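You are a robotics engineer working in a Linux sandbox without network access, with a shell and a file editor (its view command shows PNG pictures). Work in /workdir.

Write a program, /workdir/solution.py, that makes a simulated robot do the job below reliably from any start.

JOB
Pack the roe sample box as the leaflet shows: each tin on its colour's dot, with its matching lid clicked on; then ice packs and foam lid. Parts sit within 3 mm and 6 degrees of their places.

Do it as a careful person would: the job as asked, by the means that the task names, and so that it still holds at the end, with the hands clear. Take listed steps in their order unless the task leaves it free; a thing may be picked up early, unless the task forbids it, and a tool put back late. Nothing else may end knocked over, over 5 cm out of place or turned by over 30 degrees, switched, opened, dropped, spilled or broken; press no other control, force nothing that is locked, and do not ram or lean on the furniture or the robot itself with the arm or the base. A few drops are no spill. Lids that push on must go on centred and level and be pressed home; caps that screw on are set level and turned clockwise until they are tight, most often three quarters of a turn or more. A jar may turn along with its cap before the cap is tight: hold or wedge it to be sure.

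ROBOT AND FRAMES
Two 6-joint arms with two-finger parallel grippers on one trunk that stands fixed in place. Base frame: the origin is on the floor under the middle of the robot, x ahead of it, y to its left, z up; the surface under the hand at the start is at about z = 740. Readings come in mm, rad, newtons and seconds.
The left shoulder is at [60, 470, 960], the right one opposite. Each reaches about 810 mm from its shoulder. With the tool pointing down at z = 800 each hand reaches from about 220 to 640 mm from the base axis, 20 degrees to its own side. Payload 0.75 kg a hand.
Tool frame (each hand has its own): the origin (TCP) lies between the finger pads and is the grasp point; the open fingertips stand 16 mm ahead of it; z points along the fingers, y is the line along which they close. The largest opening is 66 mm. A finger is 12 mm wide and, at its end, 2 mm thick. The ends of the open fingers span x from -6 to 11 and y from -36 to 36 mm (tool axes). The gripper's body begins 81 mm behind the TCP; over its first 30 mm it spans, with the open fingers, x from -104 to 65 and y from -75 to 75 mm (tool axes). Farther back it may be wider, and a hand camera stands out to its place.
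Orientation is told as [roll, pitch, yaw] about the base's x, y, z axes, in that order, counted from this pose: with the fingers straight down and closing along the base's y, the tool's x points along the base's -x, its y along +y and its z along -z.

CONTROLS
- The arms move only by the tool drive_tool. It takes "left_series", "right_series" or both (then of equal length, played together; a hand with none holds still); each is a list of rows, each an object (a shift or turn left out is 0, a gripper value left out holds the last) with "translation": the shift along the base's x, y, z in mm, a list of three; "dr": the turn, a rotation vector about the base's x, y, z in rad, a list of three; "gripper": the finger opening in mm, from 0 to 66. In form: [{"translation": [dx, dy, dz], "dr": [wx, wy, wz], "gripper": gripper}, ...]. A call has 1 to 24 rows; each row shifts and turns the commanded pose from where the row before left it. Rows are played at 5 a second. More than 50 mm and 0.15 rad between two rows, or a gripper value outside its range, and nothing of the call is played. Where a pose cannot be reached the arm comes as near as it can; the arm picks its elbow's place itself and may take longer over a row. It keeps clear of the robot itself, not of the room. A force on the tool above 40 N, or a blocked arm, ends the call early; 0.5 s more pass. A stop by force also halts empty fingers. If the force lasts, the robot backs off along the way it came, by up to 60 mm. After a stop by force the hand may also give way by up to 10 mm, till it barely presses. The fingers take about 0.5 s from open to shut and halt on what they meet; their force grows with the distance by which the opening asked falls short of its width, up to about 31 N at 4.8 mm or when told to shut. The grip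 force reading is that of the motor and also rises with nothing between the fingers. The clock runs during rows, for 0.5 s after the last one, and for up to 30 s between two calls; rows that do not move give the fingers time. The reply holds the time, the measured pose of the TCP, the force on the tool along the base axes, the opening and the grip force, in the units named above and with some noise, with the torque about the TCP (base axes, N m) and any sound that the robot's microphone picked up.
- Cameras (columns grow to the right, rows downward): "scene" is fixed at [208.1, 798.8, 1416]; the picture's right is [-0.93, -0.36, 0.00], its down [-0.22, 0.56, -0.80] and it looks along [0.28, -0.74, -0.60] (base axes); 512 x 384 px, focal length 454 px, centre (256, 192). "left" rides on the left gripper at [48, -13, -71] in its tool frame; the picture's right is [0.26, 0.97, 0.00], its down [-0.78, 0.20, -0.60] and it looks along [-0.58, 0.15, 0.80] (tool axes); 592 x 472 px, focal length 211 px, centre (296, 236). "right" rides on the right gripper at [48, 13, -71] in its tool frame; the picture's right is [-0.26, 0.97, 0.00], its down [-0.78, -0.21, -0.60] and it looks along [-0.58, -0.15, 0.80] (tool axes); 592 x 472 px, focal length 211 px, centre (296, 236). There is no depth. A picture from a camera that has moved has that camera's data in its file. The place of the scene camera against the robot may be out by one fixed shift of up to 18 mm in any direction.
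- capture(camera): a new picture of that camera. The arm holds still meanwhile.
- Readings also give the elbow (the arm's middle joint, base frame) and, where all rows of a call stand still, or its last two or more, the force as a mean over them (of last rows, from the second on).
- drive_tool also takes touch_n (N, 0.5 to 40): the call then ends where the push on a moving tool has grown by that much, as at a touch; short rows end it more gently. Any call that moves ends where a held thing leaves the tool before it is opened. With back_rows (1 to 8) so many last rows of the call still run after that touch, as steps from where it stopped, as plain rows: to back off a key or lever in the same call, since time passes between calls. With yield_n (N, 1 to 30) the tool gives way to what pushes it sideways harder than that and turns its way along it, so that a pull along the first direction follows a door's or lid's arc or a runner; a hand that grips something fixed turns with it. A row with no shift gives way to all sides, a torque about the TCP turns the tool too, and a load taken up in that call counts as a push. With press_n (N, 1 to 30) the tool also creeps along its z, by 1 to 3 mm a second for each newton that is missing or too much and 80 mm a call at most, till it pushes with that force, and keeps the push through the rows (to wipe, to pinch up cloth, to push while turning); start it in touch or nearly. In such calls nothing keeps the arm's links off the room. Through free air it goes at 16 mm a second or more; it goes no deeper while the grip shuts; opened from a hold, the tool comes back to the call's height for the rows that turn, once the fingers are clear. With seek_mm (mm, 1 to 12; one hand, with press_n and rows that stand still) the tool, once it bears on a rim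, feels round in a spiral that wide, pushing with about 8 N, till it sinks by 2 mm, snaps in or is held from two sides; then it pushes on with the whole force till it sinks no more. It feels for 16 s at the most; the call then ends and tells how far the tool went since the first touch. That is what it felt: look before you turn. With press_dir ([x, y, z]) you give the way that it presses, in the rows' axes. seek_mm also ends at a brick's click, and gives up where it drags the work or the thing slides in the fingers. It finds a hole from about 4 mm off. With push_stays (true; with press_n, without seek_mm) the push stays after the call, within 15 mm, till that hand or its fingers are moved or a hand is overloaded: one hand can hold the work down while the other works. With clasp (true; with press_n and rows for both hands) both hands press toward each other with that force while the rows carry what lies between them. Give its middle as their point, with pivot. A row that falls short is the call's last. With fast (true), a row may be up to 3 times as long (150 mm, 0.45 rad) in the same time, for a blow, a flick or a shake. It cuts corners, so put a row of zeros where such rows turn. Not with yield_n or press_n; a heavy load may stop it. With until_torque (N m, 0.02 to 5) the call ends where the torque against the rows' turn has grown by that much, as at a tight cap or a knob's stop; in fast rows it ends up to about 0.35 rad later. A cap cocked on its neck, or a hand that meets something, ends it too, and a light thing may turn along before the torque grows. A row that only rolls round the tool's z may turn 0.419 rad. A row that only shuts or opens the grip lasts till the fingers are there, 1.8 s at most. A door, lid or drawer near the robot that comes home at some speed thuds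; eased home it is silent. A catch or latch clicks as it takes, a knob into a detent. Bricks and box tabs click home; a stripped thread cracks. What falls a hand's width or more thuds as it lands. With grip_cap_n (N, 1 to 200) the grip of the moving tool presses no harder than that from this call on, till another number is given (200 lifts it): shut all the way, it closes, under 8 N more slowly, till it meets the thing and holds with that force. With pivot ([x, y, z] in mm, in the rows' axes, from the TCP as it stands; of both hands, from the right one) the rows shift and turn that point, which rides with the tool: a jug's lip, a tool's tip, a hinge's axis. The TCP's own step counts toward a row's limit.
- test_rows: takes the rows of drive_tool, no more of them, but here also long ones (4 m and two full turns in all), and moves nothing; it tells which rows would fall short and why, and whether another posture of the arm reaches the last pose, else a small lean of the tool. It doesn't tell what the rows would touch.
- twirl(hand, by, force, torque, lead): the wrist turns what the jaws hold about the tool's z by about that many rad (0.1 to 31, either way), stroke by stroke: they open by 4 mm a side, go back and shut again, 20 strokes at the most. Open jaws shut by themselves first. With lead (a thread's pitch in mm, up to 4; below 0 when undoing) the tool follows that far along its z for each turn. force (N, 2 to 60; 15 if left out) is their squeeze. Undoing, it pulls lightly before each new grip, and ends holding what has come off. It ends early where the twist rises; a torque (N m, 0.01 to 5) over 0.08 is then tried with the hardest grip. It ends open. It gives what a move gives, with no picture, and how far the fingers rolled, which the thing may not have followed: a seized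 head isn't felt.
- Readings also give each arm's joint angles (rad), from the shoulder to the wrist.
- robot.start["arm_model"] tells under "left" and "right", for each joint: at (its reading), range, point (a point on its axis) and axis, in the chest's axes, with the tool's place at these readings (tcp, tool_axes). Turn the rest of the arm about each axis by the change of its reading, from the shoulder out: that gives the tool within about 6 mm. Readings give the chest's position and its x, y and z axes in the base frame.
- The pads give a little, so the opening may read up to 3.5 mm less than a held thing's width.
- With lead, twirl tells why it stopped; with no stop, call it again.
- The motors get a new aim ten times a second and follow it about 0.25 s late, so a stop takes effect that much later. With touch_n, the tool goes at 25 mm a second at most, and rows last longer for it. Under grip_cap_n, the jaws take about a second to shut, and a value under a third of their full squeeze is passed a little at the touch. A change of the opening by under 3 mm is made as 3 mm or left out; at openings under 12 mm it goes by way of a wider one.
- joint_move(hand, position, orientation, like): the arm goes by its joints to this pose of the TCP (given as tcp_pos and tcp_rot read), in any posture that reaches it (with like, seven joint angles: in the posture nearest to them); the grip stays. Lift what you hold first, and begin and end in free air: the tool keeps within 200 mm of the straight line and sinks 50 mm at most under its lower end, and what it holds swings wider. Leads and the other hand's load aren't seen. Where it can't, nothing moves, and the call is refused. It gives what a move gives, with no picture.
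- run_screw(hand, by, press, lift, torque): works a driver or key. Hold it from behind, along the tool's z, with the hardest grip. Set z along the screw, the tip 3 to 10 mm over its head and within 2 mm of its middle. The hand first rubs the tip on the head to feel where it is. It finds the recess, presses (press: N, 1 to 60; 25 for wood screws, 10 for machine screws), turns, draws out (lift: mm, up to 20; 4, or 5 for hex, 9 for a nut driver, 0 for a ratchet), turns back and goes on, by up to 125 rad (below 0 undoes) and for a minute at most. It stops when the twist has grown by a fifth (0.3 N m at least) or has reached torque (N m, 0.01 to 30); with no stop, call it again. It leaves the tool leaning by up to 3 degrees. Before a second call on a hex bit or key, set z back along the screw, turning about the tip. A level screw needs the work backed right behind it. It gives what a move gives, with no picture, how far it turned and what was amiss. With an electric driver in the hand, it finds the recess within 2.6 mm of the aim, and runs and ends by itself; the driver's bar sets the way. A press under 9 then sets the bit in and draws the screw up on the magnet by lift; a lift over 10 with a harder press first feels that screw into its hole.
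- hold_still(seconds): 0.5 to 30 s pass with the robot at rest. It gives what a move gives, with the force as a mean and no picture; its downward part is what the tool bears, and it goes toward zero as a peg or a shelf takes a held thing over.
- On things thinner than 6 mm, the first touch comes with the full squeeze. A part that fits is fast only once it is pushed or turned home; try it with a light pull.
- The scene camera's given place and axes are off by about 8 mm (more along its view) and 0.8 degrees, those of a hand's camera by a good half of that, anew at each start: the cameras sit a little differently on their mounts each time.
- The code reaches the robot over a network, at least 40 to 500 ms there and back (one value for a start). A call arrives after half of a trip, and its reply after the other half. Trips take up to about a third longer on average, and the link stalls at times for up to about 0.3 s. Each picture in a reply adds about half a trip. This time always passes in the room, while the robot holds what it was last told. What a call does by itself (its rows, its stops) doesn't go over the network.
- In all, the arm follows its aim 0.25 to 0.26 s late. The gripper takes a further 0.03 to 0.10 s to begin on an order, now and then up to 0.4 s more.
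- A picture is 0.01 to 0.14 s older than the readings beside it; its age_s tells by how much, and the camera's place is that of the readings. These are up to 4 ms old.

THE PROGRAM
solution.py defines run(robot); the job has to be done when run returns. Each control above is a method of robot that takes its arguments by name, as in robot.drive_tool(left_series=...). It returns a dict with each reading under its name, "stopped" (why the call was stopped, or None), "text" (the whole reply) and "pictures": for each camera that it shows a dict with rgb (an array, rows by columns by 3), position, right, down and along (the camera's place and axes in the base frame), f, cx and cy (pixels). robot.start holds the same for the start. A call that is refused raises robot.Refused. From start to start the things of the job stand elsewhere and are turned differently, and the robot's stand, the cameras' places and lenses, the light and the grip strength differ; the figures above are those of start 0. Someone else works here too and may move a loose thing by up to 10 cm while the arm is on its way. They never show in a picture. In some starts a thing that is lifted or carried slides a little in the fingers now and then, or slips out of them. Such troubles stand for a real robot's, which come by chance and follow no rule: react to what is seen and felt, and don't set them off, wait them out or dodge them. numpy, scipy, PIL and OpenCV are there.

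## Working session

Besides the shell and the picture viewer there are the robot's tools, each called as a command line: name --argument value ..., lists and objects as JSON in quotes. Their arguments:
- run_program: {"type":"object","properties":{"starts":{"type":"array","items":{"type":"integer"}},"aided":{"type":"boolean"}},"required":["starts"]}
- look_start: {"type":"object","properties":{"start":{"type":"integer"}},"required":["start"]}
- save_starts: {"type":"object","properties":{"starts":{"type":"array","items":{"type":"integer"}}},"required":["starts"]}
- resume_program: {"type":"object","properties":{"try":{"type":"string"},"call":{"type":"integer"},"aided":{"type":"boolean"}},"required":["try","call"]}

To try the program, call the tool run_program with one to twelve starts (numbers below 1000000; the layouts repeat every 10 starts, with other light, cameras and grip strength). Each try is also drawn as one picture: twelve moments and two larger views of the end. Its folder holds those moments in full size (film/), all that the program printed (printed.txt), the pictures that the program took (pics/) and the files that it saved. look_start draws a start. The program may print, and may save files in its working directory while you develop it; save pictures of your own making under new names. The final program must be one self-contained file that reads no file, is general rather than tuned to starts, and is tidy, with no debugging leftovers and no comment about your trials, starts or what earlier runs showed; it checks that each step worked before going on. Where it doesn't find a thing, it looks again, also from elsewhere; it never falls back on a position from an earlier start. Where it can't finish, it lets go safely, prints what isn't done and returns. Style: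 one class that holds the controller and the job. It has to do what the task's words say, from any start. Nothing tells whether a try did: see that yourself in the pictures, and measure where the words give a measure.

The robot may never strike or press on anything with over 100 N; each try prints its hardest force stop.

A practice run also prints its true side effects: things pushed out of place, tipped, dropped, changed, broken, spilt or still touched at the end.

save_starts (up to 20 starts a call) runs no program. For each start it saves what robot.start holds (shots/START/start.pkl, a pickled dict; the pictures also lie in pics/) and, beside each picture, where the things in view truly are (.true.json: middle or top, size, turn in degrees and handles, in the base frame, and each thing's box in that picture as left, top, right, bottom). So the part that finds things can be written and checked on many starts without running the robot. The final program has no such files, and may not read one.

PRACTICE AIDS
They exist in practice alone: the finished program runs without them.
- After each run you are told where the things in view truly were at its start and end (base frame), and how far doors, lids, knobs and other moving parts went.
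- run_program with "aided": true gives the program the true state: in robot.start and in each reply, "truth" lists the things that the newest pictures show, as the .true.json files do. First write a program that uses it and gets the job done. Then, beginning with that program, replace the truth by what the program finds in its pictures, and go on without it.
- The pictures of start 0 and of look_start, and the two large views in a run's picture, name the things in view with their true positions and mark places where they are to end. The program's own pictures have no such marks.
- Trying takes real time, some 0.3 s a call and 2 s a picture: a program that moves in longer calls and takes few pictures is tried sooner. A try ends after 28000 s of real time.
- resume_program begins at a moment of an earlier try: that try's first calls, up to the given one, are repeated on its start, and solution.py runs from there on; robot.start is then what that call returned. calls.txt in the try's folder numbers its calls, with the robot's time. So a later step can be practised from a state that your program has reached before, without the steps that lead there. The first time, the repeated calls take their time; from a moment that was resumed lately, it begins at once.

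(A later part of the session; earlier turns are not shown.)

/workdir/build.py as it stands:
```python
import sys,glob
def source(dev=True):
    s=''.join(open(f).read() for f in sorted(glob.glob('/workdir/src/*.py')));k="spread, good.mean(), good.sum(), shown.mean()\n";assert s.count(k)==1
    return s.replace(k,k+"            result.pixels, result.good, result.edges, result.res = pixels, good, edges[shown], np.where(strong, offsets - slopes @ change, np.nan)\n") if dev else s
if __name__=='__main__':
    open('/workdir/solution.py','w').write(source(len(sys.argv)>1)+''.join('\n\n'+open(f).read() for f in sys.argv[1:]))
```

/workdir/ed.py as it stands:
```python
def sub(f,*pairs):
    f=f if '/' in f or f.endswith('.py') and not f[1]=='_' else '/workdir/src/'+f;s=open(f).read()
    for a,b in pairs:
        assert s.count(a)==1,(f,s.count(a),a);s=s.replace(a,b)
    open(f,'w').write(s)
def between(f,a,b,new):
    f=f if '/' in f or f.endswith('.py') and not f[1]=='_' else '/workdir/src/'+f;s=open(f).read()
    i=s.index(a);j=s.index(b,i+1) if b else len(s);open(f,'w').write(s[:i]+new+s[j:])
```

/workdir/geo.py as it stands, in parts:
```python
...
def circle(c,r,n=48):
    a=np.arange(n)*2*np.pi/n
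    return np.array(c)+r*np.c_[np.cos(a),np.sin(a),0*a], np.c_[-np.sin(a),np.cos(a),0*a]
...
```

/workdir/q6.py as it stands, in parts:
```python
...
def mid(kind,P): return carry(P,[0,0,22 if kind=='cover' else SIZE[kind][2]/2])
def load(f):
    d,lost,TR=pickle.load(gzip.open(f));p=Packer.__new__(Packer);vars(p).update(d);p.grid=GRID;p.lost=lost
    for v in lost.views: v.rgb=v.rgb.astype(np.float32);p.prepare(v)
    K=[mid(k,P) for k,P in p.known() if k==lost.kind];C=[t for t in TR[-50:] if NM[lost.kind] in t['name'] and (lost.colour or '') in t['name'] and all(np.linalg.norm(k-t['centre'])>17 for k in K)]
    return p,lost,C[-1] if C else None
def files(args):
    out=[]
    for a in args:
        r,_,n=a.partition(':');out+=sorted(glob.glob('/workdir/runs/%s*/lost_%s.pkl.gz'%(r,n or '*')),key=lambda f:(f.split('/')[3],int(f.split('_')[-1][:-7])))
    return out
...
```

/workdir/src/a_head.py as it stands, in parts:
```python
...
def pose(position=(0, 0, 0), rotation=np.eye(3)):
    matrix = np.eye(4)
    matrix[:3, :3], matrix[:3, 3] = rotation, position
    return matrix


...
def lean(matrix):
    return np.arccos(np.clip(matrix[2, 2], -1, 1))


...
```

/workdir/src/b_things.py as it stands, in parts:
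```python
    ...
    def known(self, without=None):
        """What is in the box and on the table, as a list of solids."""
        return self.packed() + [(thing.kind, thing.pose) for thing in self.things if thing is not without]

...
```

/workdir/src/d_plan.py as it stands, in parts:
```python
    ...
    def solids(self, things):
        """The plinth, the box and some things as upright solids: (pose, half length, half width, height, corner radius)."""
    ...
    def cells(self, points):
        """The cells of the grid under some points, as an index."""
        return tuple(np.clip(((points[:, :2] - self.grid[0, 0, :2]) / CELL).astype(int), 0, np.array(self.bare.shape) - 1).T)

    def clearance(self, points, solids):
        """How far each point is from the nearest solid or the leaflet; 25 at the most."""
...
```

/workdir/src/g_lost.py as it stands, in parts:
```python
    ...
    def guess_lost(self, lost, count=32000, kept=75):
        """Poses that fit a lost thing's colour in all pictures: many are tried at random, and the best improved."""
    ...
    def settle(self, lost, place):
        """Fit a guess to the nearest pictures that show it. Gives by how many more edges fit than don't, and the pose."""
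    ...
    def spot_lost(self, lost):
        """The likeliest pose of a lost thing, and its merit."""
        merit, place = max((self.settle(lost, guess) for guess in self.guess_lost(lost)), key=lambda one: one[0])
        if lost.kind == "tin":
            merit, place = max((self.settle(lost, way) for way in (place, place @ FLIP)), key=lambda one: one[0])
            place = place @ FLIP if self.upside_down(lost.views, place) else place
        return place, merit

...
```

```bash
cd /workdir && cat src/e_survey.py src/f_job.py
```

```text
    # ------------------------------------------------------------------ looking round

    def sweep(self, hand, shift):
        """Pictures of the table on two arcs round a shoulder, the camera's wide way along the arm."""
        inward, views = (1 if hand == "right" else -1), []
        for radius, twist, bearings in ((430, 1.4, np.linspace(-15, 72, 7)), (545, -1.4, np.linspace(70, -12, 8))):
            for bearing in inward * np.radians(bearings + 6 * shift):
                tip = self.shoulder[hand] + (radius - 25 * abs(shift)) * turn("z", bearing)[:, 0]
                self.travel(hand, pointing([*tip[:2], TABLE + 215], bearing + inward * twist * (-1 if shift else 1), 0))
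                views.append(self.capture(hand))
        return views

    def find_box(self, views):
        """Find the box, calibrate both arms by it and read its dots. Gives the further pictures taken."""
        for view in views:
            self.aim_view(view)
            view.score, view.box = self.spot_box(view)
        best = max(views, key=lambda view: view.score)
        if best.score < 1.2:
            raise RuntimeError("the box was not found")
        self.box_found, closer = best.box, []
        for hand in sorted(HANDS, key=lambda one: one != best.hand):
            for height, twist in ((250, 0.0), (210, 0.45), (190, -0.45)):
                tool = self.viewpoint(hand, carry(self.box_pose(), [0, 0, BOX_DECK]), height, twist)
                if tool is not None:
                    self.travel(hand, tool)
                    closer.append(self.look(hand))
                    closer[-1].score, closer[-1].box = self.spot_box(closer[-1])
        votes, calibrated = {pocket: Counter() for pocket in POCKETS}, set()
        for view in sorted(views + closer, key=lambda view: -view.score):
            self.aim_view(view)
            view.score, box = self.spot_box(view)
            clear = view.score > 1.2 and distance(box, self.box_pose()) < 60
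            if (clear or view.hand in calibrated) and self.sight_box(view, box if clear else None):
                calibrated.add(view.hand)
                for pocket in POCKETS:
                    dot = self.box_pose() @ pose([*pocket, BOX_FLOOR])
                    if view.score > 2.5 and view.camera[2, 3] - dot[2, 3] > 1.2 * distance(view.camera, dot):
                        votes[pocket][self.colour_of(view, "dot", dot, self.cover_up(view))] += 1
        self.dots = {pocket: max(COLOURS, key=votes[pocket].__getitem__) for pocket in POCKETS}
        if Counter(self.dots.values()) != Counter(COLOURS * 2):
            raise RuntimeError("the dots could not be read")
        return closer

    def survey(self, shift):
        """Look over the whole table; the first time, also calibrate cameras and arms, and list the steps."""
        views = []
        if not self.steps:
            self.start_calibration()
        for hand in HANDS:
            if self.opening[hand] < WIDE - 1:
                self.grip(hand, WIDE)
            mine = self.sweep(hand, shift)
            if not self.steps and not self.calibrate_camera(hand, mine):
                raise RuntimeError(f"the {hand} camera could not be calibrated")
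            views += mine
        if not self.steps:
            views += self.find_box(views)
        self.bare[:] = self.pale[:] = False
        for view in views:
            self.aim_view(view)
            self.take_stock(view)
        self.spot_cover(views)
        self.table = self.spot_table(views)
        self.steps = self.steps or self.list_steps()

    def list_steps(self):
        """What goes where, in the leaflet's order."""
        seats = [(kind, self.dots[pocket], pose([*pocket, SEAT[kind][0]])) for kind in ROUND for pocket in POCKETS]
        seats += [("pack", None, pose([x, 0, SEAT["pack"][0]], turn("z", np.pi / 2))) for x in SLOTS]
        seats += [("cover", None, pose([0, 0, SEAT["cover"][0]]))]
        return [Record(kind=kind, colour=colour, seat=seat, gate=SEAT[kind][1], opening=GRASP[kind][1] + SEAT[kind][2],
                       found=None, presses=0, done=False) for kind, colour, seat in seats]

    # ------------------------------------------------------------------ taking and placing

    def look_round(self, point, height=250):
        """Pictures of what is round a point, from four sides."""
        hand = min(HANDS, key=lambda one: abs(np.linalg.norm(point[:2] - self.shoulder[one][:2]) - 450))
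        axes, views = turn("z", self.bearing(hand, point)), []
        for out, aside, twist in ((0, -60, -1.1), (-70, 0, 0), (50, 0, 0), (0, 60, 1.1)):
            tool = self.viewpoint(hand, np.r_[point[:2], TABLE] + axes @ [out, aside, 0], height, twist)
            if tool is not None:
                self.travel(hand, tool)
                if self.opening[hand] < WIDE - 1:
                    self.grip(hand, WIDE)
                views.append(self.look(hand))
                self.prepare(views[-1])
        return views

    def choose_thing(self):
        """Of the things that are due, the one that is easiest to pack, and how to take it. While there is none, look again."""
        due = self.due()
        for shift in (None, 1.0, -1.0):
            if shift:
                self.survey(shift)
            seating = {colour: self.seating(colour) for colour in {step.colour for step in due}}
            for choose in (self.choose_grasp, self.choose_draw):
                ways = [(choose(thing.kind, thing.pose, self.obstacles(thing), seating[thing.colour]), thing)
                        for thing in self.things if thing.kind == due[0].kind and thing.colour in seating]
                if any(grasp.cost < np.inf for grasp, _ in ways):
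                    return min(ways, key=lambda way: way[0].cost)
        raise LookupError("none was found within reach")

    def approach(self, grasp, thing, sight):
        """Bring the open fingers down to just above a thing, sighting it again on the way."""
        hand, thing.pose = grasp.hand, grasp.place
        self.travel(hand, raised(thing.pose @ grasp.hold, 75))
        self.grip(hand, WIDE)
        for search, height in ((12, 45), (5, 22), (4, None)):
            thing.pose = sight(self.look(hand), thing, search)
            if np.isinf(self.rate(hand, thing.pose[None], grasp.hold[None], grasp.opening, self.obstacles(thing))):
                raise RuntimeError("something is in the way")
            if height == 22 and grasp.opening < WIDE:
                self.grip(hand, grasp.opening)
            if height and self.glide(hand, raised(thing.pose @ grasp.hold, height), stride=8, rest=1):
                raise RuntimeError("the fingers met something")

    def sight_again(self, view, thing, search):
        """See a thing on the table again. If it has been moved, bring the list up to date."""
        place, kind, colour = thing.pose, thing.kind, thing.colour
        self.take_stock(view)
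        fit = self.sight_thing(view, kind, place, search)
        if fit.sound and fit.kind == kind and fit.colour in (colour, None):
            return upright(self.learn(view, fit), TABLE)
        self.forget(thing)
        if fit.sound:
            self.enter(view, fit)
        else:
            for other in self.look_round(place[:3, 3]):
                self.take_stock(other)
        raise RuntimeError("it was not where it had been seen")

    def pick(self):
        """Take the next thing from the table, or draw it to where it can be taken."""
        grasp, thing = self.choose_thing()
        if thing.kind == "cover":
            self.inspect(grasp.hand, grasp.hold)
        self.approach(grasp, thing, self.sight_again)
        if grasp.draw:
            self.draw(grasp.hand, thing, grasp.hold, grasp.draw)
        else:
            thing.origin, thing.tries = thing.pose, 0
            self.take(grasp.hand, thing, grasp.hold, grasp.opening)
            self.forget(thing)
            self.bare |= self.footprint(thing.kind, thing.pose, 4)

    def draw(self, hand, thing, hold, length):
        """Bear on a thing with the closed fingertips from just above it, and draw it along the table."""
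        tool = thing.pose @ hold
        if not self.lower(hand, raised(pose(carry(thing.pose, DRAW[thing.kind]) - self.fingertip(tool)) @ tool, 2)):
            raise RuntimeError("the fingers did not get onto it")
        bear, count = {"press_n": 4, "press_dir": [0, 0, -1]}, int(length / 8)
        self.play(hand, [{}] * 6, **bear)
        self.play(hand, [{"translation": (-thing.pose[:3, 0] * length / count).tolist()}] * count + [{}], **bear)
        self.glide(hand, raised(self.tool(hand), 60), stride=8, rest=1)
        thing.pose, thing.weight = thing.pose @ pose([-length, 0, 0]), 0.01
        for view in self.look_round(thing.pose[:3, 3]):
            self.take_stock(view)

    def take(self, hand, thing, hold, opening):
        """Go down round a thing from just above it, and shut the fingers on it."""
        if not self.lower(hand, thing.pose @ hold):
            raise RuntimeError("the fingers did not get round it")
        self.grip(hand, 0, grip_cap_n=SQUEEZE[thing.kind])
        if not -4 < self.opening[hand] - GRASP[thing.kind][1] < 1:
            self.grip(hand, opening)
            raise RuntimeError("the grip missed")
        sits = inverse(self.tool(hand)) @ thing.pose
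        pitch = np.arctan2(sits[0, 2], -sits[2, 2])
        self.held = Record(hand=hand, kind=thing.kind, colour=thing.colour, origin=thing.origin, tries=thing.tries,
                           pose=pose(sits[:3, 3] * [1, 0, 1], turn("y", -pitch) @ TOOL_DOWN[:3, :3]))

    def carrying(self):
        """The true pose of the held thing."""
        return self.tool(self.held.hand) @ self.held.pose

    def sink(self, goal):
        """Lower the held thing to a pose; gives how far above it something stopped it."""
        self.creep(self.held.hand, between(self.carrying(), goal)[:3])
        return self.carrying()[2, 3] - goal[2, 3]

    def let_go(self, opening):
        """Open the fingers and draw them off upward. Gives the pose in which the thing was left."""
        hand, place = self.held.hand, self.carrying()
        self.grip(hand, opening)
        self.held = None
        self.glide(hand, raised(self.tool(hand), 45), stride=8, rest=1)
        return place

    def set_down(self):
        """Stand the held thing on the table, where it can be taken in a better way."""
        if self.held.pose[2, 2] > -0.3:
            return self.turn_over()
        held, place = self.held, self.choose_spot()
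        self.travel(held.hand, raised(place @ inverse(held.pose), 70))
        view = self.look(held.hand)
        self.sight_held(view)
        self.take_stock(view)
        if self.clearance(carry(place, self.rim(held.kind)), self.obstacles()).min() < 5:
            raise RuntimeError("something is in the way")
        self.glide(held.hand, raised(place @ inverse(held.pose), 12), stride=8, rest=1)
        if not any(self.sink(raised(place, height)) > 3 for height in (4, -1, -5, -9, -13)):
            self.bare &= ~self.footprint(held.kind, place, 40)
            raise RuntimeError("the table was not felt")
        self.stand(held, self.let_go(GRASP[held.kind][2]))

    def align(self):
        """Measure the held thing against the box, in one picture."""
        view = self.look(self.held.hand)
        if not self.sight_held(view):
            raise RuntimeError("it does not show in the fingers")
        return self.sight_box(view)

    def insert(self, step, seat):
        """Lower the held thing into its seat, given in the box's frame. Gives whether it went in.

        The way down is a slope on which no joint turns back, so that friction doesn't spoil the last small steps.
        """
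        hand, place = self.held.hand, self.box_pose() @ seat
        axes = turn("z", self.bearing(hand, place[:3, 3]))
        wrist, forearm = self.links(hand, self.joints_for(hand, place @ inverse(self.held.pose)))[4]
        by_shoulder, by_elbow = (-arm[2] / np.hypot(*arm[:2]) for arm in (wrist - self.shoulder[hand], forearm[:, 0]))
        side = np.copysign(0.3, axes[:, 1] @ (self.box_pose() - place)[:3, 3])
        slope = axes @ [min(0.7 * by_shoulder + 0.3 * by_elbow, 0.3), side, 0]

        def level(height):
            return pose(slope * max(height - 1, 0) + [0, 0, step.gate + height]) @ self.box_pose() @ seat

        self.travel(hand, level(48) @ inverse(self.held.pose))
        self.align()
        self.glide(hand, level(29) @ inverse(self.held.pose), stride=6, rest=1)
        self.align()
        for _ in range(3):
            askew = between(self.carrying(), level(0))[3:]
            if np.hypot(*askew[:2]) < 0.025 and (step.kind in ROUND or abs(askew[2]) < 0.005):
                break
            self.glide(hand, level(29) @ inverse(self.held.pose), stride=6, rest=1)
            self.align()
        for height in (22, 16, 11):
            self.sink(level(height))
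        self.align()
        for height in (7, 4, 1):
            self.sink(level(height))
        self.align()
        self.loosen_box()
        if not any(self.sink(level(-7)) < 3.5 for _ in range(2)):
            self.play(hand, [{}] * 3, press_n=6, seek_mm=4, press_dir=[0, 0, -1])
        if self.carrying()[2, 3] > level(-3.5)[2, 3]:
            return False
        return any(self.sink(raised(upright(self.carrying(), level(0)[2, 3]), -step.gate - 0.5)) < 3.5 for _ in range(3))

    def press(self, hand, step):
        """Press a lid home with the closed fingertips, straight down on its middle; gently if it has clicked already."""
        self.grip(hand, 0)
        tool, top = self.tool(hand), carry(self.box_pose() @ step.seat, [0, 0, SIZE["lid"][2] + 1])
        goal = pose(top - self.fingertip(tool)) @ tool
        self.glide(hand, raised(goal, 12), stride=8, rest=1)
        self.glide(hand, raised(goal, -2), stride=5, rest=1)
        way, pushed, snaps = self.push_direction(hand), 0.0, self.snaps
        for force in (12, 18, 23) if snaps > step.snaps else (12, 18, 23, 27, 30, 33, 36):
            more = np.clip(min(force - self.push(hand), 37 - np.linalg.norm(self.reply[hand + "_wrist_force"])), 0, 8)
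            stop = self.creep(hand, way * more)
            pushed = 0.0 if stop else pushed + more
            if stop or self.snaps > snaps:
                break
        self.creep(hand, -way * pushed)
        self.loosen_box()
        self.glide(hand, raised(goal, 35), stride=8, rest=1)
        step.presses += 1

    def check_seat(self, hand, step):
        """See how a thing that was let go has come to rest in the box. Gives whether it sits well."""
        seen = False
        for rise in (45, 70, 95):
            if np.linalg.norm(between(self.tool(hand), raised(step.release, rise))[:3]) > 15:
                self.glide(hand, raised(step.release, rise), rest=1)
            view = self.look(hand)
            self.sight_box(view)
            found = self.sight_seated(view, step)
            if found is not None:
                step.found, seen = found, True
                proud = carry(found, self.rim(step.kind))[:, 2].max() - step.seat[2, 3]
                if distance(found, step.seat) < 4.5 and proud < step.gate / 2:
                    return True
        if not seen:
            step.found = None
            self.lose(step.thing, self.box_pose() @ step.seat)
            raise RuntimeError("it does not show in its seat")
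        return False

    def put_in(self):
        """Seat the held thing and let go of it, or set it down for a new grip."""
        held, ways = self.held, []
        for step in self.due():
            if step.colour == held.colour:
                places, costs = self.rate_seat(held.hand, step, inverse(held.pose)[None])
                ways.append((costs.min(), step, places[costs.argmin()]))
        cost, step, place = min(ways, key=lambda way: way[0])
        if cost > RELAY_COST + 3 or held.tries == len(RETRY_SHIFTS):
            return self.set_down()
        seat, step.snaps = inverse(self.box_pose()) @ place @ pose([*RETRY_SHIFTS[held.tries], 0]), self.snaps
        held.tries += 1
        if not self.insert(step, seat):
            raise RuntimeError("it did not go in")
        step.thing, step.release, step.found = held, self.tool(held.hand), step.seat
        self.let_go(step.opening)

    def secure(self, step):
        """Check a thing that was let go in the box and press a lid home. What doesn't sit well is taken again.

        A lid is home when it has clicked, or when it has borne the full force many times and sits well.
        """
        thing = step.thing
        if self.check_seat(thing.hand, step):
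            if step.kind == "lid":
                self.press(thing.hand, step)
            if step.kind != "lid" or self.snaps > step.snaps or step.presses > 4:
                step.found, step.done = step.seat, True
                return
            if step.presses != 3:
                raise RuntimeError("it did not click")
        hold, left = inverse(thing.pose), step.release @ thing.pose
        place = pose(carry(self.box_pose(), step.found[:3, 3]), turn("z", heading(left)))
        self.grip(thing.hand, step.opening)
        self.glide(thing.hand, raised(place @ hold, 22), stride=8, rest=1)
        self.take(thing.hand, Record(**{**vars(thing), "pose": place}), hold, step.opening)
        step.found = None
        raise RuntimeError("it did not sit well")

    def inspect(self, hand, hold):
        """A last look into the box, from where the hand will bring the foam lid, which hides the box from it."""
        places, costs = self.rate_seat(hand, self.steps[-1], hold[None])
        if np.isfinite(costs.min()):
            for height in (70, 30):
                self.travel(hand, raised(places[costs.argmin()] @ hold, height))
                self.sight_box(self.look(hand))
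```

```bash
cd /workdir && cat src/g_lost.py src/h_work.py; cat dev.py x4.py
```

```text
    # ------------------------------------------------------------------ what was dropped

    def likeness(self, view, lost):
        """For each pixel, how much it speaks for a lost thing being there (-1 to 1).

        A tin's metal may look like anything, so what counts most is what shows on the box or where the table was bare.
        """
        table, blues, pale = view.masks
        red, green, blue = cv2.split(cv2.GaussianBlur(view.rgb, (0, 0), 0.7) + 4)
        warm, dark = blue < 0.7 * red, (green < 0.4 * np.percentile(green, 97)) & (red > 0.8 * green)
        metal = warm | (green > 245) | ~table & ~blues & (view.boxed == 0)
        like = {"tin": metal | dark & (lost.colour == "black"), "lid": dark if lost.colour == "black" else warm,
                "pack": blues, "cover": pale}[lost.kind]
        known = self.cover_up(view, self.known() + [("box", self.box_pose())] * (lost.kind == "cover"), 1)
        pixels = np.dstack(np.indices(known.shape)[::-1]).reshape(-1, 2)
        rays = np.c_[(pixels - view.centre) / view.f, np.ones(len(pixels))] @ view.camera[:3, :3].T
        ground = view.camera[:3, 3] + rays * (TABLE - view.camera[2, 3]) / np.minimum(rays[:, 2:], -0.01)
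        familiar = (self.bare & self.table)[self.cells(ground)].reshape(known.shape) | (view.boxed > 0)
        signs = np.where(like, np.where(familiar, 1 - 0.6 * known, 0.1), -1) * (1 - view.hidden)
        return cv2.GaussianBlur(signs.astype(np.float32), (0, 0), 1.5)

    def possible(self, kind, middles, axes):
        """In which of some poses a thing can lie: over the table, not too high, and not where one of its kind is known."""
        half = np.array(SIZE[kind]) * [1, 1, 0.5]
        sideways = np.hypot(*(axes[:, 2, :2] * half[:2]).T) if kind in ROUND else abs(axes[:, 2, :2]) @ half[:2]
        low = middles[:, 2] - sideways - abs(axes[:, 2, 2]) * half[2] - TABLE
        gaps = self.clearance(middles, self.solids([thing for thing in self.known() if thing[0] == kind]))
        return (low > -10) & (low < 72) & (gaps > 1) & self.table[self.cells(middles)]

    def guess_lost(self, lost, count=32000, kept=75):
        """Poses that fit a lost thing's colour in all pictures: many are tried at random, and the best improved."""
        half, chance = np.array(SIZE[lost.kind]) * [1, 1, 0.5], np.random.default_rng(len(lost.views))
        hull = np.vstack([self.rim(lost.kind) + [0, 0, side * half[2]] for side in (-1, 1)])[::1 if lost.kind in ROUND else 3]
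        points = np.vstack([hull * (1 - 2 / half), hull * 0.4, hull * (1 + 6 / half)])
        weights = np.repeat([1.0, 0.5, -0.8], len(hull)) / len(hull)
        signs = [self.likeness(view, lost) for view in lost.views]

        def score(middles, axes):
            cloud = points @ np.swapaxes(axes, 1, 2) + middles[:, None]
            total = sum(self.sample(sign, self.project(view, cloud)) @ weights for view, sign in zip(lost.views, signs))
            return np.where(self.possible(lost.kind, middles, axes), total, -np.inf)

        def leaders(middles, scores, number):
            chosen = []
            for k in np.argsort(-scores)[:20 * number]:
                if len(chosen) < number and (np.linalg.norm(middles[chosen] - middles[k], axis=1) < 35).sum() < number / 3:
                    chosen.append(k)
            return chosen

        stray, spin, most = STRAY[lost.kind]
        middles = lost.pose[:3, 3] + chance.normal(size=(count, 3)) * stray * chance.choice([0.25, 0.5, 1.0], (count, 1))
        middles[:, 2] = TABLE + half[2] + chance.uniform(0, 64, count)
        toward, leans = chance.uniform(0, 2 * np.pi, count), most * np.clip(chance.uniform(-0.6, 1.2, count), 0, 1)
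        headings = heading(lost.pose) + spin * chance.normal(size=count)
        axes = Rotation.from_euler("ZYZ", np.c_[toward, leans, headings - toward]).as_matrix()
        best = leaders(middles, score(middles, axes), 3 * kept)
        middles, axes = middles[best], axes[best]
        for size in (12, 8, 6, 4, 3, 2):
            steps = chance.normal(size=(len(best) * 40, 6)) * size * np.r_[1, 1, 1.5, [0.3 / half[0]] * 3]
            steps[::40] = 0
            tried = (np.repeat(middles, 40, 0) + steps[:, :3], Rotation.from_rotvec(steps[:, 3:]).as_matrix() @ np.repeat(axes, 40, 0))
            scores = score(*tried).reshape(-1, 40)
            middles, axes = (part[40 * np.arange(len(best)) + scores.argmax(1)] for part in tried)
        return [pose(middles[k], axes[k]) @ pose([0, 0, -half[2]]) for k in leaders(middles, scores.max(1), kept)]

    def lay(self, kind, place):
        """How a tin or lid that has nothing to lean on rests on the table: on its base, its side or its top. Else None."""
        radius, _, height = SIZE[kind]
        hull = carry(place, np.vstack([self.rim(kind) + [0, 0, level] for level in (0, height)]))
        if kind not in ROUND or self.clearance(hull, self.obstacles()).min() < 6:
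            return None
        quarters, toward = round(lean(place) / (np.pi / 2)), turn("z", np.arctan2(place[1, 2], place[0, 2]))
        axes = toward @ turn("y", quarters * np.pi / 2 - lean(place)) @ toward.T @ place[:3, :3]
        return pose([*hull.mean(0)[:2], TABLE + (radius if quarters == 1 else height / 2)], axes) @ pose([0, 0, -height / 2])

    def sight_free(self, view, kind, guess, search):
        """Fit a thing that may lie in any way, within about so many mm of a guess."""
        sizes, lying = search * np.r_[1, 1, 1, [1 / SIZE[kind][0]] * 3], self.lay(kind, guess)
        if lying is not None:
            guess, sizes[2:5] = lying, (2.5, 0.012, 0.012)
        prior = np.diag(sizes ** 2)
        span = np.clip(search / self.range_to(view, guess) * view.f / 100, 3, 16)
        fit = max((self.fit(view, kind, guess, prior, reaches, hidden=view.hidden)
                   for reaches in ((round(span), round(span * 0.6) + 1, 2, 1.5), (2, 1.5))), key=lambda one: one.count)
        fit.sound = fit.share > 0.45 and fit.shown > 0.3
        return fit

    def upside_down(self, views, place):
        """Whether a tin lies the other way up than in a pose, as told by the grain of its roe; None if no end shows."""
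        x, y = np.meshgrid(*[np.arange(-12.0, 12.1)] * 2)
        best, wrong = 1.3e-3, None
        for view in views:
            for top, way in ((True, place), (False, place @ FLIP)):
                pixels = self.project(view, carry(way, np.dstack([x, y, 0 * x + SIZE["tin"][2]])))
                eye = carry(inverse(way), view.camera[:3, 3]) - [0, 0, SIZE["tin"][2]]
                if eye[2] / (eye @ eye) > best and not self.sample(view.hidden, pixels, 1).any():
                    patch = np.log(self.sample(view.rgb.sum(2), pixels) + 30)
                    fine = cv2.GaussianBlur(patch, (0, 0), 0.7) - cv2.GaussianBlur(patch, (0, 0), 1.5)
                    best, wrong = eye[2] / (eye @ eye), (np.median(abs(fine[3:-3, 3:-3])) > 0.011) != top
        return wrong

    def settle(self, lost, place):
        """Fit a guess to the nearest pictures that show it. Gives by how many more edges fit than don't, and the pose."""
        middle = pose([0, 0, SIZE[lost.kind][2] / 2])
        views = [view for view in lost.views if lost.kind == "cover"
                 or not self.sample(view.hidden, self.project(view, (place @ middle)[None, :3, 3]), 1).any()]
        views, merits = sorted(views, key=lambda view: self.range_to(view, place))[:4], [0]
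        for view, search in [(view, 8) for view in views[:3]] + [(view, 2.5) for view in views[::-1]]:
            fit = self.sight_free(view, lost.kind, place, search)
            place = fit.pose if fit.sound else place
            merits.append(fit.count * (2 - 1 / max(fit.share, 0.3)))
        possible = self.possible(lost.kind, (place @ middle)[None, :3, 3], place[None, :3, :3])[0]
        return sum(merits[-len(views):]) if possible else 0, place

    def spot_lost(self, lost):
        """The likeliest pose of a lost thing, and its merit."""
        merit, place = max((self.settle(lost, guess) for guess in self.guess_lost(lost)), key=lambda one: one[0])
        if lost.kind == "tin":
            merit, place = max((self.settle(lost, way) for way in (place, place @ FLIP)), key=lambda one: one[0])
            place = place @ FLIP if self.upside_down(lost.views, place) else place
        return place, merit

    def sight_fallen(self, view, lost, search):
        """See a fallen thing again on the way down to it. The picture is kept, should the way prove to be wrong."""
        self.prepare(view)
        lost.views = [view]
        fit = self.sight_free(view, lost.kind, lost.pose, search * 0.7)
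        if not fit.sound or lost.kind == "tin" and self.upside_down([view], fit.pose):
            raise RuntimeError("it was not where it had been seen")
        return fit.pose

    def lose(self, thing, place):
        """Take note that a thing has left the hand near a pose, and lift the hand clear."""
        self.held = None
        self.lost = Record(kind=thing.kind, colour=thing.colour, origin=thing.origin, pose=place, views=[], misses=0, tries=0)
        tool = self.tool(thing.hand)
        self.glide(thing.hand, raised(tool, max(TABLE + 180 - tool[2, 3], 0)), rest=1)

    def retrieve(self):
        """Find the lost thing and take it again; one that stands on the table is only listed. If unsure, look again."""
        lost = self.lost
        height, least = SEARCHES[lost.misses]
        lost.views += self.look_round(lost.pose[:3, 3], height + 70 * (lost.kind == "cover"))
        place, merit = self.spot_lost(lost)
        if merit > SEARCHES[-1][1]:
            lost.pose = place
        if merit < least:
            lost.misses += 1
            self.lost = lost if lost.misses < len(SEARCHES) else None
            raise RuntimeError("it was not found where it fell")
        if carry(place, self.rim(lost.kind))[:, 2].max() < TABLE + 7:
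            self.stand(lost, place)
            for view in lost.views:
                self.take_stock(view)
        else:
            grasps = (self.choose_grasp(lost.kind, lost.pose, self.obstacles(), self.seating(lost.colour), opening)
                      for opening in (GRASP[lost.kind][2], GRASP[lost.kind][1] + 8))
            grasp = next((grasp for grasp in grasps if grasp.cost < np.inf), None)
            if grasp is None:
                raise LookupError("it fell where it can't be taken")
            self.approach(grasp, lost, self.sight_fallen)
            lost.views, lost.misses = [], 0
            self.take(grasp.hand, lost, grasp.hold, grasp.opening)
        self.lost = None

    def turn_over(self):
        """Lean an overturned thing as near to upright as the hand can, close above a free spot, and let it topple."""
        held, hold = self.held, pointing([0, 0, 45], 0, 1.25)
        points, room = self.free_spots(held.kind)
        if not len(points):
            raise LookupError("there is no room to turn it over")
        places = np.vstack([self.alike(held.kind, pose(point)) for point in points[np.argsort(-room)[:300]]])
        costs = self.rate(held.hand, places, hold[None], WIDE, self.obstacles())[:, 0] + np.repeat(200 / np.sort(room)[::-1][:300], 24)
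        if np.isinf(costs.min()):
            raise LookupError("there is no room to turn it over")
        self.travel(held.hand, places[costs.argmin()] @ hold)
        self.lose(held, self.let_go(WIDE))

    # ------------------------------------------------------------------ the job

    def go_on(self, go):
        """Do what comes next. A RuntimeError tells of a mishap after which it is worth going on."""
        if not self.steps:
            self.survey((0.0, 1.0, -1.0)[go % 3])
        elif self.slipped():
            self.lose(self.held, self.carrying())
        elif self.lost:
            self.retrieve()
        elif self.held:
            self.put_in()
        elif unchecked := [step for step in self.due() if step.found is not None]:
            self.secure(unchecked[0])
        else:
            self.pick()

    def pack(self):
        """Go through the steps. A LookupError tells that the job can't be finished."""
        goes, mishap = Counter(), "no way to its seat was found"
        while not self.steps or self.due():
            stage = sum(not step.done for step in self.steps)
            if goes[stage] >= (PATIENCE if self.steps else 3):
                raise LookupError(mishap)
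            try:
                self.go_on(goes[stage])
            except RuntimeError as trouble:
                mishap = trouble
            goes[stage] += 1

    def wind_up(self):
        """Set down whatever is still held, and take the hands clear."""
        for _ in range(4):
            with suppress(RuntimeError, LookupError, self.robot.Refused):
                if self.slipped():
                    self.held = None
                if self.held:
                    self.set_down()
                for hand in sorted(set(HANDS) - self.parked):
                    self.park(hand)

    def work(self):
        """The whole job; where it can't be finished, leave things safe and tell what is left."""
        try:
            self.pack()
        except (LookupError, self.robot.Refused) as trouble:
            left = [f"{step.colour or ''} {NAMES[step.kind]}".strip() for step in self.steps if not step.done]
            print(f"Not packed: {', '.join(left) or 'everything'} ({trouble})")
        self.wind_up()


def run(robot):
    Packer(robot).work()
import pickle,time,copy
np.set_printoptions(suppress=True,linewidth=200,precision=2)
class Tap:
    def __init__(s,robot): s.r=robot;s.start=robot.start;s.Refused=robot.Refused;s.n=0;s.f=open('calls.pkl','wb');pickle.dump(s.start,s.f);s.last=s.start
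    def __getattr__(s,name):
        def call(**k):
            rep=getattr(s.r,name)(**k);s.n+=1;s.last=rep
            slim={a:b for a,b in rep.items() if a!='pictures'};slim['pictures']={c:{a:(cv2.imencode('.png',b)[1] if a=='rgb' else b) for a,b in p.items()} for c,p in rep.get('pictures',{}).items()}
            pickle.dump((name,k,slim),s.f);s.f.flush();return rep
        return call
LOG=open('log.txt','w')
def log(*a): print(*a,file=LOG,flush=True)
def hold_pose(at,yaw,tilt):
    R=turn('z',yaw)@turn('y',-tilt)@TOOL_DOWN[:3,:3]
    return pose(np.array(at,float)-TIP*R[:,2],R)
def up(p,z): return nudge(p,np.array([0,0,z,0,0,0.]))
def save_state(p):
    import types
    pickle.dump({k:v for k,v in vars(p).items() if k not in('robot','reply') and not isinstance(v,types.FunctionType)},open('state.pkl','wb'))
def instrument(p,r):
    D=[1,1,1,57.3,57.3,57.3];stack=[]
    def wrapm(name,pre=None,post=None):
        f=getattr(p,name)
        def g(*a,**k):
            if pre: log(r.n,name,pre(*a,**k))
            try: o=f(*a,**k)
            except Exception as e:
                if pre: log(r.n,name,'RAISED',repr(e))
                raise
            if post:
                s=post(o,*a,**k)
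                if s is not None: log(r.n,' ',name,s)
            return o
        setattr(p,name,g)
    def F(h): return 'F%s op%.1f %s %s'%(np.array(p.reply[h+'_wrist_force']).round(),p.opening[h],(p.reply['stopped'] or '')[:90],' '.join(l for l in p.reply['text'].split('\n') if 'heard' in l.lower()))
    def truth_rel(kind,at):
        T=r.last.get('truth')
        if not T: return ''
        T=T['things'] if isinstance(T,dict) else T
        B=[t for t in T if 'sample' in t['name']]
        if not B: return ''
        c=np.array(B[0]['centre'][:2]+[740.]);e=at-p.box_pose()[:3,3]+[0,0,SIZE[kind][2]/2 if kind!='cover' else 22]
        C=[t for t in T if {'tin':'roe tin','lid':'tin lid','pack':'pack','cover':'box lid'}[kind] in t['name']]
        if not C: return ''
        m=min(C,key=lambda t:np.linalg.norm(t['centre']-c-e));return 'est-true %s'%(e-(m['centre']-c)).round(1)
    last={}
    FF=open('fits.pkl','wb')
    def fitpost(o,view,kind,*a,**k):
        if kind!='fingers' and not cur.get('mute'): pickle.dump((r.n,kind,{a:getattr(view,a) for a in ('hand','camera','f','centre','opening','read')},{a:b for a,b in vars(o).items()},p.mount,p.balance),FF);FF.flush()
        if kind not in last or o.count>last[kind].count: last[kind]=o
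    def q(kind):
        o=last.pop(kind,None);return '-' if o is None else '%.2f/%d'%(o.share,o.count)
    wrapm('fit',post=fitpost);wrapm('look',post=lambda o,*a:last.clear())
    cur={}
    def inspre(step,seat): cur['step']=step;return '%s %s %s'%(step.kind,step.seat[:2,3],p.held.hand)
    def alignpost(o):
        c=p.carrying();s=p.box_pose()@cur['step'].seat;h=p.held.hand;ax=turn('z',p.bearing(h,c[:3,3]))
        return '%s box %s cont %s held %s rel(rad,tan,z) %s lean %.1f yaw %.1f inhand %s %s'%(o,q('box'),q('contents'),q(p.held.kind),((c-s)[:3,3]@ax).round(1),np.degrees(lean(c)),np.degrees(wrap(heading(c)-heading(s),np.pi)),p.held.pose[:3,3].round(1),truth_rel(p.held.kind,c[:3,3]))
    wrapm('insert',inspre,lambda o,*a:o);wrapm('align',post=alignpost)
    wrapm('sink',post=lambda o,g:'%s %s'%((between(g,p.carrying())*D).round(1),F(p.held.hand)))
    wrapm('choose_thing',post=lambda o:'%s %s %s %s cost %.1f tilt %.0f'%(o[1].kind,o[1].colour,o[1].pose[:2,3].round(),o[0].hand,o[0].cost,np.degrees(np.arccos(-o[0].hold[2,2]*.999999))))
    wrapm('pick',lambda:'',lambda o:p.held and 'held %s op %.1f'%(p.held.pose[:3,3].round(1),p.opening[p.held.hand]))
    wrapm('learn',post=lambda o,v,f:'%s %.2f/%d/%.2f sur %.1f step %s'%(f.kind,f.share,f.count,f.shown,f.surprise,(f.step*D).round(1)) if hasattr(f,'kind') else None)
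    wrapm('lower',post=lambda o,h,g,**k:'%s %s %s'%(o,(between(g,p.tool(h))*D).round(1),F(h)))
    wrapm('set_down',lambda:'');wrapm('choose_spot',post=lambda o:None if o is None else o[:2,3])
    wrapm('draw',lambda h,t,ho,l:(h,l));wrapm('press',lambda h,s:cur.update(press=1) or p.snaps>s.snaps,lambda o,h,s:cur.update(press=0) or ('clicked' if p.snaps>s.snaps else 'False'))
    wrapm('creep',post=lambda o,h,*a,**k:'%s %s'%(((p.tool(h)[:3,3]-(p.box_pose()@cur['step'].seat)[:3,3])).round(1),F(h)) if cur.get('press') else None)
    wrapm('sight_seated',post=lambda o,v,s:'box %s top %s %s %s'%(q('box'),q(s.kind+' top'),None if o is None else (between(s.seat,o)*D).round(1),'' if o is None else truth_rel(s.kind,(p.box_pose()@o)[:3,3])))
    wrapm('detour',post=lambda o,h,pa:'%.0f'%max(distance(a,b) for a,b in zip(o,pa)) if max(distance(a,b) for a,b in zip(o,pa))>1 else None)
    g0=p.go_on
    def go_on(go):
        try: g0(go)
        except RuntimeError as e: log(r.n,'recover',repr(e));raise
    p.go_on=go_on
    wrapm('look_round',lambda x,*a:x)
    def lostpre(l):
        import gzip,types
        d={k:v for k,v in vars(p).items() if k not in('robot','reply','grid','lost') and not isinstance(v,types.FunctionType)}
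        V=[Record(**{**{k:x for k,x in vars(v).items() if k not in('masks','boxed')},'rgb':v.rgb.astype(np.float16)}) for v in l.views]
        pickle.dump((d,Record(**{**vars(l),'views':V}),TR[-400:]),gzip.open('lost_%d.pkl.gz'%r.n,'wb',1));cur['mute']=1;return l.kind,l.colour,len(V)
    def lostpost(o,l):
        cur['mute']=0;c=carry(o[0],[0,0,22 if l.kind=='cover' else SIZE[l.kind][2]/2]);C=[t for t in TR[-40:] if {'tin':'roe tin','lid':'tin lid','pack':'pack','cover':'box lid'}[l.kind] in t['name'] and (l.colour or '') in t['name']]
        m=min(C[::-1],key=lambda t:np.linalg.norm(t['centre']-c)) if C else None
        return 'merit %.0f at %s inbox %s lean %.0f true %s'%(o[1],c.round(),carry(inverse(p.box_pose()),c).round(),np.degrees(lean(o[0])),m and (m['centre'],m['tilt']))
    TR=[]
    def capt(o,h):
        t=r.last.get('truth') or [];TR.extend(t['things'] if isinstance(t,dict) else t)
    wrapm('capture',post=capt);wrapm('spot_lost',lostpre,lostpost);wrapm('turn_over',lambda:'');wrapm('lose',lambda t,x:(t.kind,x[:3,3].round()))
    wrapm('approach',lambda g,t,s:'%s hold %.0f op %.0f cost %.1f'%(g.hand,np.degrees(np.arccos(-g.hold[2,2]*.999999)),g.opening,g.cost))
    wrapm('sight_fallen',post=lambda o,v,l,s:'%s %s'%(q(l.kind),(between(l.pose,o)*D).round(1)));wrapm('survey',lambda *a:a)
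    wrapm('play',post=lambda o,h,*a,**k:F(h) if o or 'heard' in p.reply['text'] else None)
def run(robot):
    import traceback
    r=Tap(robot);p=Packer(r);instrument(p,r)
    try: p.work()
    except Exception as e: log(traceback.format_exc());print(r.n,repr(e))
    print(r.n,'done',sum(s.done for s in p.steps))
```

```bash
cd /workdir && cat q6.py && cat c5.py && cat sm.py && ls runs | tail -40
```

```text
import gzip,os
from t5 import *
x,y=np.meshgrid(np.arange(*GRID_X,CELL),np.arange(*GRID_Y,CELL),indexing='ij');GRID=np.dstack([x,y,0*x])
NM={'tin':'roe tin','lid':'tin lid','pack':'pack','cover':'box lid'}
def mid(kind,P): return carry(P,[0,0,22 if kind=='cover' else SIZE[kind][2]/2])
def load(f):
    d,lost,TR=pickle.load(gzip.open(f));p=Packer.__new__(Packer);vars(p).update(d);p.grid=GRID;p.lost=lost
    for v in lost.views: v.rgb=v.rgb.astype(np.float32);p.prepare(v)
    K=[mid(k,P) for k,P in p.known() if k==lost.kind];C=[t for t in TR[-50:] if NM[lost.kind] in t['name'] and (lost.colour or '') in t['name'] and all(np.linalg.norm(k-t['centre'])>17 for k in K)]
    return p,lost,C[-1] if C else None
def files(args):
    out=[]
    for a in args:
        r,_,n=a.partition(':');out+=sorted(glob.glob('/workdir/runs/%s*/lost_%s.pkl.gz'%(r,n or '*')),key=lambda f:(f.split('/')[3],int(f.split('_')[-1][:-7])))
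    return out
def name(f): return f.split('/')[3]+':'+f.split('_')[-1][:-7]
def one(f):
    p,lost,t=load(f);t0=time.time();P,m=p.spot_lost(lost)[:2];c=mid(lost.kind,P)
    e=np.linalg.norm(c-t['centre']) if t else -1;a=np.degrees(lean(P))-t['tilt'] if t else 0
    return '%s %s %s v%d tilt %s d %.0f %s e %.0f a %.0f m %.0f %s %.0fs'%(name(f),lost.kind,lost.colour,len(lost.views),t and t['tilt'],np.linalg.norm(lost.pose[:2,3]-t['centre'][:2]) if t else -1,'ok' if t and e<14 and abs(a)<10 else 'WRONG',e,a,m,getattr(p,'dbg',''),time.time()-t0)
if __name__=='__main__':
    from multiprocessing import Pool
    for s in Pool(2).imap(one,files(sys.argv[1:])): print(s[4:],flush=True)
# replay the survey; balance and colour statistics
from o2 import *
import os
def one(d):
    n=int(d.split('start')[1]);p=Packer(Replay(calls(d,100)));out=[];T=truth(n%10);s=''
    co=p.colour_of
    def colour_of(view,kind,place,hidden):
        r=co(view,kind,place,hidden)
        if r:
            h,ra=(0,10) if kind=='dot' else (SIZE[kind][2],16);px=p.project(view,carry(place,np.vstack([ring(0,0,h,k*ra,24)[:,:3] for k in (.3,.6,.8,1)])))
            last[kind,tuple(place[:3,3])]=np.median(p.sample(view.rgb,px[p.sample(hidden,px,1)[:,0]==0])[:,0],0)
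            if kind=='dot': out.append((d,view.hand,'dot',tuple((inverse(p.box_pose())@place)[:2,3].round()),last[kind,tuple(place[:3,3])],0,0))
        return r
    last={};p.colour_of=colour_of;en=p.enter
    def enter(view,fit):
        if fit.kind in ROUND and fit.colour:
            m=min(T,key=lambda t:np.hypot(*(fit.pose[:2,3]-t['centre'][:2])))
            if ('roe tin' if fit.kind=='tin' else 'tin lid') in m['name']: out.append((d,view.hand,fit.kind,m['name'].split()[0],last[fit.kind,tuple(fit.pose[:3,3])],p.range_to(view,fit.pose),fit.share))
        m=min(T,key=lambda t:np.hypot(*(fit.pose[:2,3]-t['centre'][:2])))
        if np.hypot(*(fit.pose[:2,3]-m['centre'][:2]))>45:
            u=p.project(view,fit.pose[:3,3]+[0,0,17]);A=np.array([[3,0,100-3*u[0]],[0,3,100-3*u[1]]]);cr=cv2.warpAffine(np.clip(view.rgb[...,::-1],0,255).astype(np.uint8),A,(200,200),flags=cv2.INTER_CUBIC)
            for a,g in zip(fit.pixels,fit.good): cv2.circle(cr,tuple(((a-u)*3+100).round().astype(int).tolist()),1,(0,200,0) if g else (255,0,255),-1)
            cv2.putText(cr,'%d %s %.2f %d,%d'%(n,fit.kind,fit.share,*fit.pose[:2,3]),(3,14),0,.45,(0,255,255),1);cv2.imwrite('v/junk_%d_%d.png'%(n,len(out)),cr)
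        return en(view,fit)
    p.enter=enter;p.survey(0.0);report(p,n);print('   ',p.balance,flush=True)
    return [o[:3]+(p.dots[o[3]],)+o[4:] if o[2]=='dot' else o for o in out]
if __name__=='__main__':
    from multiprocessing import Pool
    D=[os.path.basename(f) for a in sys.argv[1:] for f in sorted(glob.glob('runs/%s*'%a))]
    pickle.dump(sum(Pool(2).map(one,D,1),[]),open('v/colours2.pkl','wb'))
import sys,re,glob,collections
for d in sorted(sum((glob.glob('/workdir/runs/%s*'%a) for a in sys.argv[1:]),[])):
    L=open(d+'/log.txt').read().split('\n');out=[];cur=None
    for l in L:
        w=l.split()
        if len(w)<2: continue
        if w[1]=='choose_thing': out.append('|%s %s%s%s%s'%(w[0],w[2][0].upper(),w[3][0] if w[3]!='None' else '',[x for x in w if x in('left','right')][0][0],w[-1]))
        elif w[1]=='recover': out.append('!'+'-'.join(l.split("'")[1].split()[-2:]))
        elif w[1]=='set_down' and 'RAISED' not in l: out.append('sd')
        elif w[1]=='play': out.append('seek' if 'sank' in l or 'felt' in l or 'feel' in l else '' if 'heard: snap' in l and 'stopped' not in l else 'PLAY('+l.split('op',1)[1][5:70].strip()+')')
        elif w[1]=='draw': out.append('DRAW')
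        elif w[1]=='survey': out.append('SURVEY')
        elif '   press False' in l: out.append('noclick')
        elif 'Error' in l and 'RAISED' not in l: out.append(l[:80])
    print(d[-11:],' '.join(x for x in out if x)[:int(1500)])
015_start7
016_start1
016_start2
016_start3
016_start5
016_start6
016_start9
019_start1
019_start2
019_start5
019_start9
020_start3
021_start20
021_start21
021_start22
021_start23
021_start24
021_start25
021_start26
021_start27
021_start28
021_start29
022_start30
022_start31
022_start32
022_start33
022_start34
022_start37
023_start40
023_start41
023_start42
023_start43
023_start44
023_start45
024_start46
024_start47
024_start48
024_start49
024_start50
024_start51
```

```bash
cd /workdir && export OMP_NUM_THREADS=1 && ls runs/024_start48/ | grep lost && cat > q10.py <<'E'
from q6 import *
p,lost,t=load(files(['024_start48:388'])[0])
c=np.array(t['centre'])[None];print(c,p.table[p.cells(c)],p.bare[p.cells(c)],p.leaflet[p.cells(c)],p.clearance(c,p.solids([th for th in p.known() if th[0]==lost.kind])))
im=np.dstack([p.table*120,p.bare*200,(p.leaflet>0)*255]).astype(np.uint8);i,j=p.cells(c);cv2.circle(im,(int(j[0]),int(i[0])),9,(255,255,255),1);cv2.imwrite('v/a.png',cv2.resize(im[::-1,::-1],None,fx=2,fy=2))
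E
python3 q10.py
```

```text
lost_1050.pkl.gz
lost_1055.pkl.gz
lost_188.pkl.gz
lost_213.pkl.gz
lost_388.pkl.gz
lost_392.pkl.gz
lost_401.pkl.gz
lost_410.pkl.gz
lost_419.pkl.gz
lost_428.pkl.gz
lost_437.pkl.gz
lost_441.pkl.gz
lost_450.pkl.gz
lost_459.pkl.gz
lost_468.pkl.gz
lost_475.pkl.gz
lost_615.pkl.gz
lost_710.pkl.gz
lost_792.pkl.gz
lost_806.pkl.gz
lost_831.pkl.gz
lost_914.pkl.gz
lost_918.pkl.gz
lost_945.pkl.gz
[[764. 313. 757.]] [ True] [ True] [0.] [25.]
```

```bash
cd /workdir && export OMP_NUM_THREADS=1 && cat > q10.py <<'E'
from q6 import *
p,lost,t=load(files(['024_start48:388'])[0])
print(t,len(lost.views),[ (k,P[:3,3].round()) for k,P in p.known() if k==lost.kind])
sf=p.sight_free
def g(view,kind,guess,search):
    f=sf(view,kind,guess,search)
    print('   ',search,f.sound,'%.2f %d %.2f'%(f.share,f.count,f.shown),mid(kind,f.pose).round(1),np.degrees(lean(f.pose)).round())
    return f
P,m=p.spot_lost(lost);print(mid(lost.kind,P),m,np.degrees(lean(P)))
p.sight_free=g
print(p.settle(lost,pose([764,313,740])))
G=p.guess_lost(lost);print(np.array([mid('tin',g) for g in G[:10]]).round())
E
python3 q10.py
```

```text
{'name': 'black roe tin', 'centre': [764.0, 313.0, 757.0], 'size': [46.0, 46.0, 34.0], 'yaw': 138.0, 'tilt': 0, 'foot_top_z': [740.0, 774.0]} 2 [('tin', array([466., -27., 754.])), ('tin', array([536., -27., 754.])), ('tin', array([536., -97., 754.])), ('tin', array([ 467., -167.,  754.])), ('tin', array([ 537., -167.,  754.]))]
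[768.73 318.4  754.21] 0 0.20717179690289617
    8 True 0.97 117 1.00 [767.9 318.5 755.3] 1.0
    8 True 0.93 112 1.00 [768.7 318.6 755.4] 1.0
    2.5 True 0.93 113 1.00 [768.7 318.6 755.4] 0.0
    2.5 True 0.97 116 1.00 [768.  318.5 755.2] 1.0
(0, array([[  1.  ,   0.  ,   0.01, 767.84],
       [ -0.  ,   1.  ,  -0.  , 318.51],
       [ -0.01,   0.  ,   1.  , 738.22],
       [  0.  ,   0.  ,   0.  ,   1.  ]]))
[[766. 319. 758.]
 [765. 319. 759.]
 [766. 319. 756.]
 [766. 318. 757.]
 [767. 320. 756.]
 [767. 320. 757.]
 [766. 319. 758.]
 [766. 320. 756.]
 [764. 320. 761.]
 [765. 320. 759.]]
```

```bash
cd /workdir && export OMP_NUM_THREADS=1 && cat > /tmp/e.py <<'E'
from ed import *
sub('g_lost.py',("""        return (low > -10) & (low < 72) & (gaps > 1) & self.table[self.cells(middles)]
""","""        table = cv2.dilate(self.table.astype(np.uint8), np.ones((25, 25))) > 0
        return (low > -10) & (low < 72) & (gaps > 1) & table[self.cells(middles)]
"""))
E
PYTHONPATH=/workdir python3 /tmp/e.py && python3 q6.py 024_start48:388 024_start48:188 024_start50 && python3 c5.py 023_start41 024_start49 021_start21 021_start22 021_start23 021_start25 021_start26 021_start28
```

```text
start48:388 tin black v2 tilt 0 d 12 ok e 7 a 1 m 217  4s
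start48:188 tin black v4 tilt 90 d 109 ok e 5 a 1 m 162  6s
start50:101 tin orange v4 tilt 180 d 169 ok e 6 a -1 m 93  5s
start50:109 tin orange v8 tilt 180 d 5 ok e 6 a -1 m 159  7s
start50:125 tin orange v5 tilt 180 d 4 ok e 7 a -0 m 229  6s
start50:153 tin orange v4 tilt 90 d 34 WRONG e 119 a -61 m 108  5s
start50:161 tin orange v8 tilt 90 d 34 WRONG e 119 a -63 m 113  7s
start50:169 tin orange v12 tilt 90 d 34 WRONG e 119 a -62 m 33  9s
start50:337 tin black v4 tilt 0 d 8 ok e 6 a 1 m 136  5s
start50:390 tin black v4 tilt 0 d 81 ok e 7 a 1 m 229  5s
41 15  l4 l6 t5 t5 t3 t1 l7 t4 l2 l2 l2 t0 p2/0 p0/-1 c1/-0 MISSING []
    {'left': array([0.97, 1.  , 1.03], dtype=float32), 'right': array([0.94, 1.01, 1.05], dtype=float32)}
49 15  t1 t1 l1 t2 t1 t5 l0 l3 l1 t2 l1 l1 p1/1 p1/0 c2/-0 MISSING []
    {'left': array([0.93, 1.01, 1.07], dtype=float32), 'right': array([0.95, 1.  , 1.05], dtype=float32)}
22 15  t4 t1 l1 t4 t2 t1 l1 l1 l2 t2 l1 p1/0 l2 p1/0 c1/-0 MISSING []
    {'left': array([0.98, 1.  , 1.01], dtype=float32), 'right': array([1.01, 1.  , 0.99], dtype=float32)}
21 15  l1 l2 t2 l1 l2 t4 t2 t2 t1 t2 l1 l1 p2/-0 p1/-0 c0/-0 MISSING []
    {'left': array([0.95, 0.98, 1.08], dtype=float32), 'right': array([0.96, 0.99, 1.04], dtype=float32)}
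25 15  t1 t1 t1 t1 t0 l1 t4 l1 l2 l1 l2 l1 p1/-1 p1/-1 c0/0 MISSING []
    {'left': array([0.91, 0.98, 1.14], dtype=float32), 'right': array([1.01, 0.97, 1.01], dtype=float32)}
23 15  l1 t0 t1 t1 t1 t2 l1 l1 l1 l2 l2 p1/-1 p0/0 t1 c2/1 MISSING []
    {'left': array([0.93, 0.98, 1.1 ], dtype=float32), 'right': array([0.94, 0.99, 1.08], dtype=float32)}
26 15  t1 l3 l1 t2 t1 l1 t0 t1 l1 p2/-1 l2 t1 l2 p3/-0 c0/-0 MISSING []
    {'left': array([0.92, 0.98, 1.12], dtype=float32), 'right': array([0.89, 1.  , 1.15], dtype=float32)}
28 15  t4 t1 t1 l2 l1 t1 l1 l2 l0 t3 p1/-0 p0/-0 t3 l1 c0/-0 MISSING []
    {'left': array([0.9 , 0.99, 1.14], dtype=float32), 'right': array([0.93, 0.99, 1.09], dtype=float32)}
```

```bash
cd /workdir && python3 build.py dev.py x4.py && python3 -c "import ast;ast.parse(open('solution.py').read())" && mkdir -p keep/src_025 && cp src/*.py keep/src_025/
```

```text
(no output)
```

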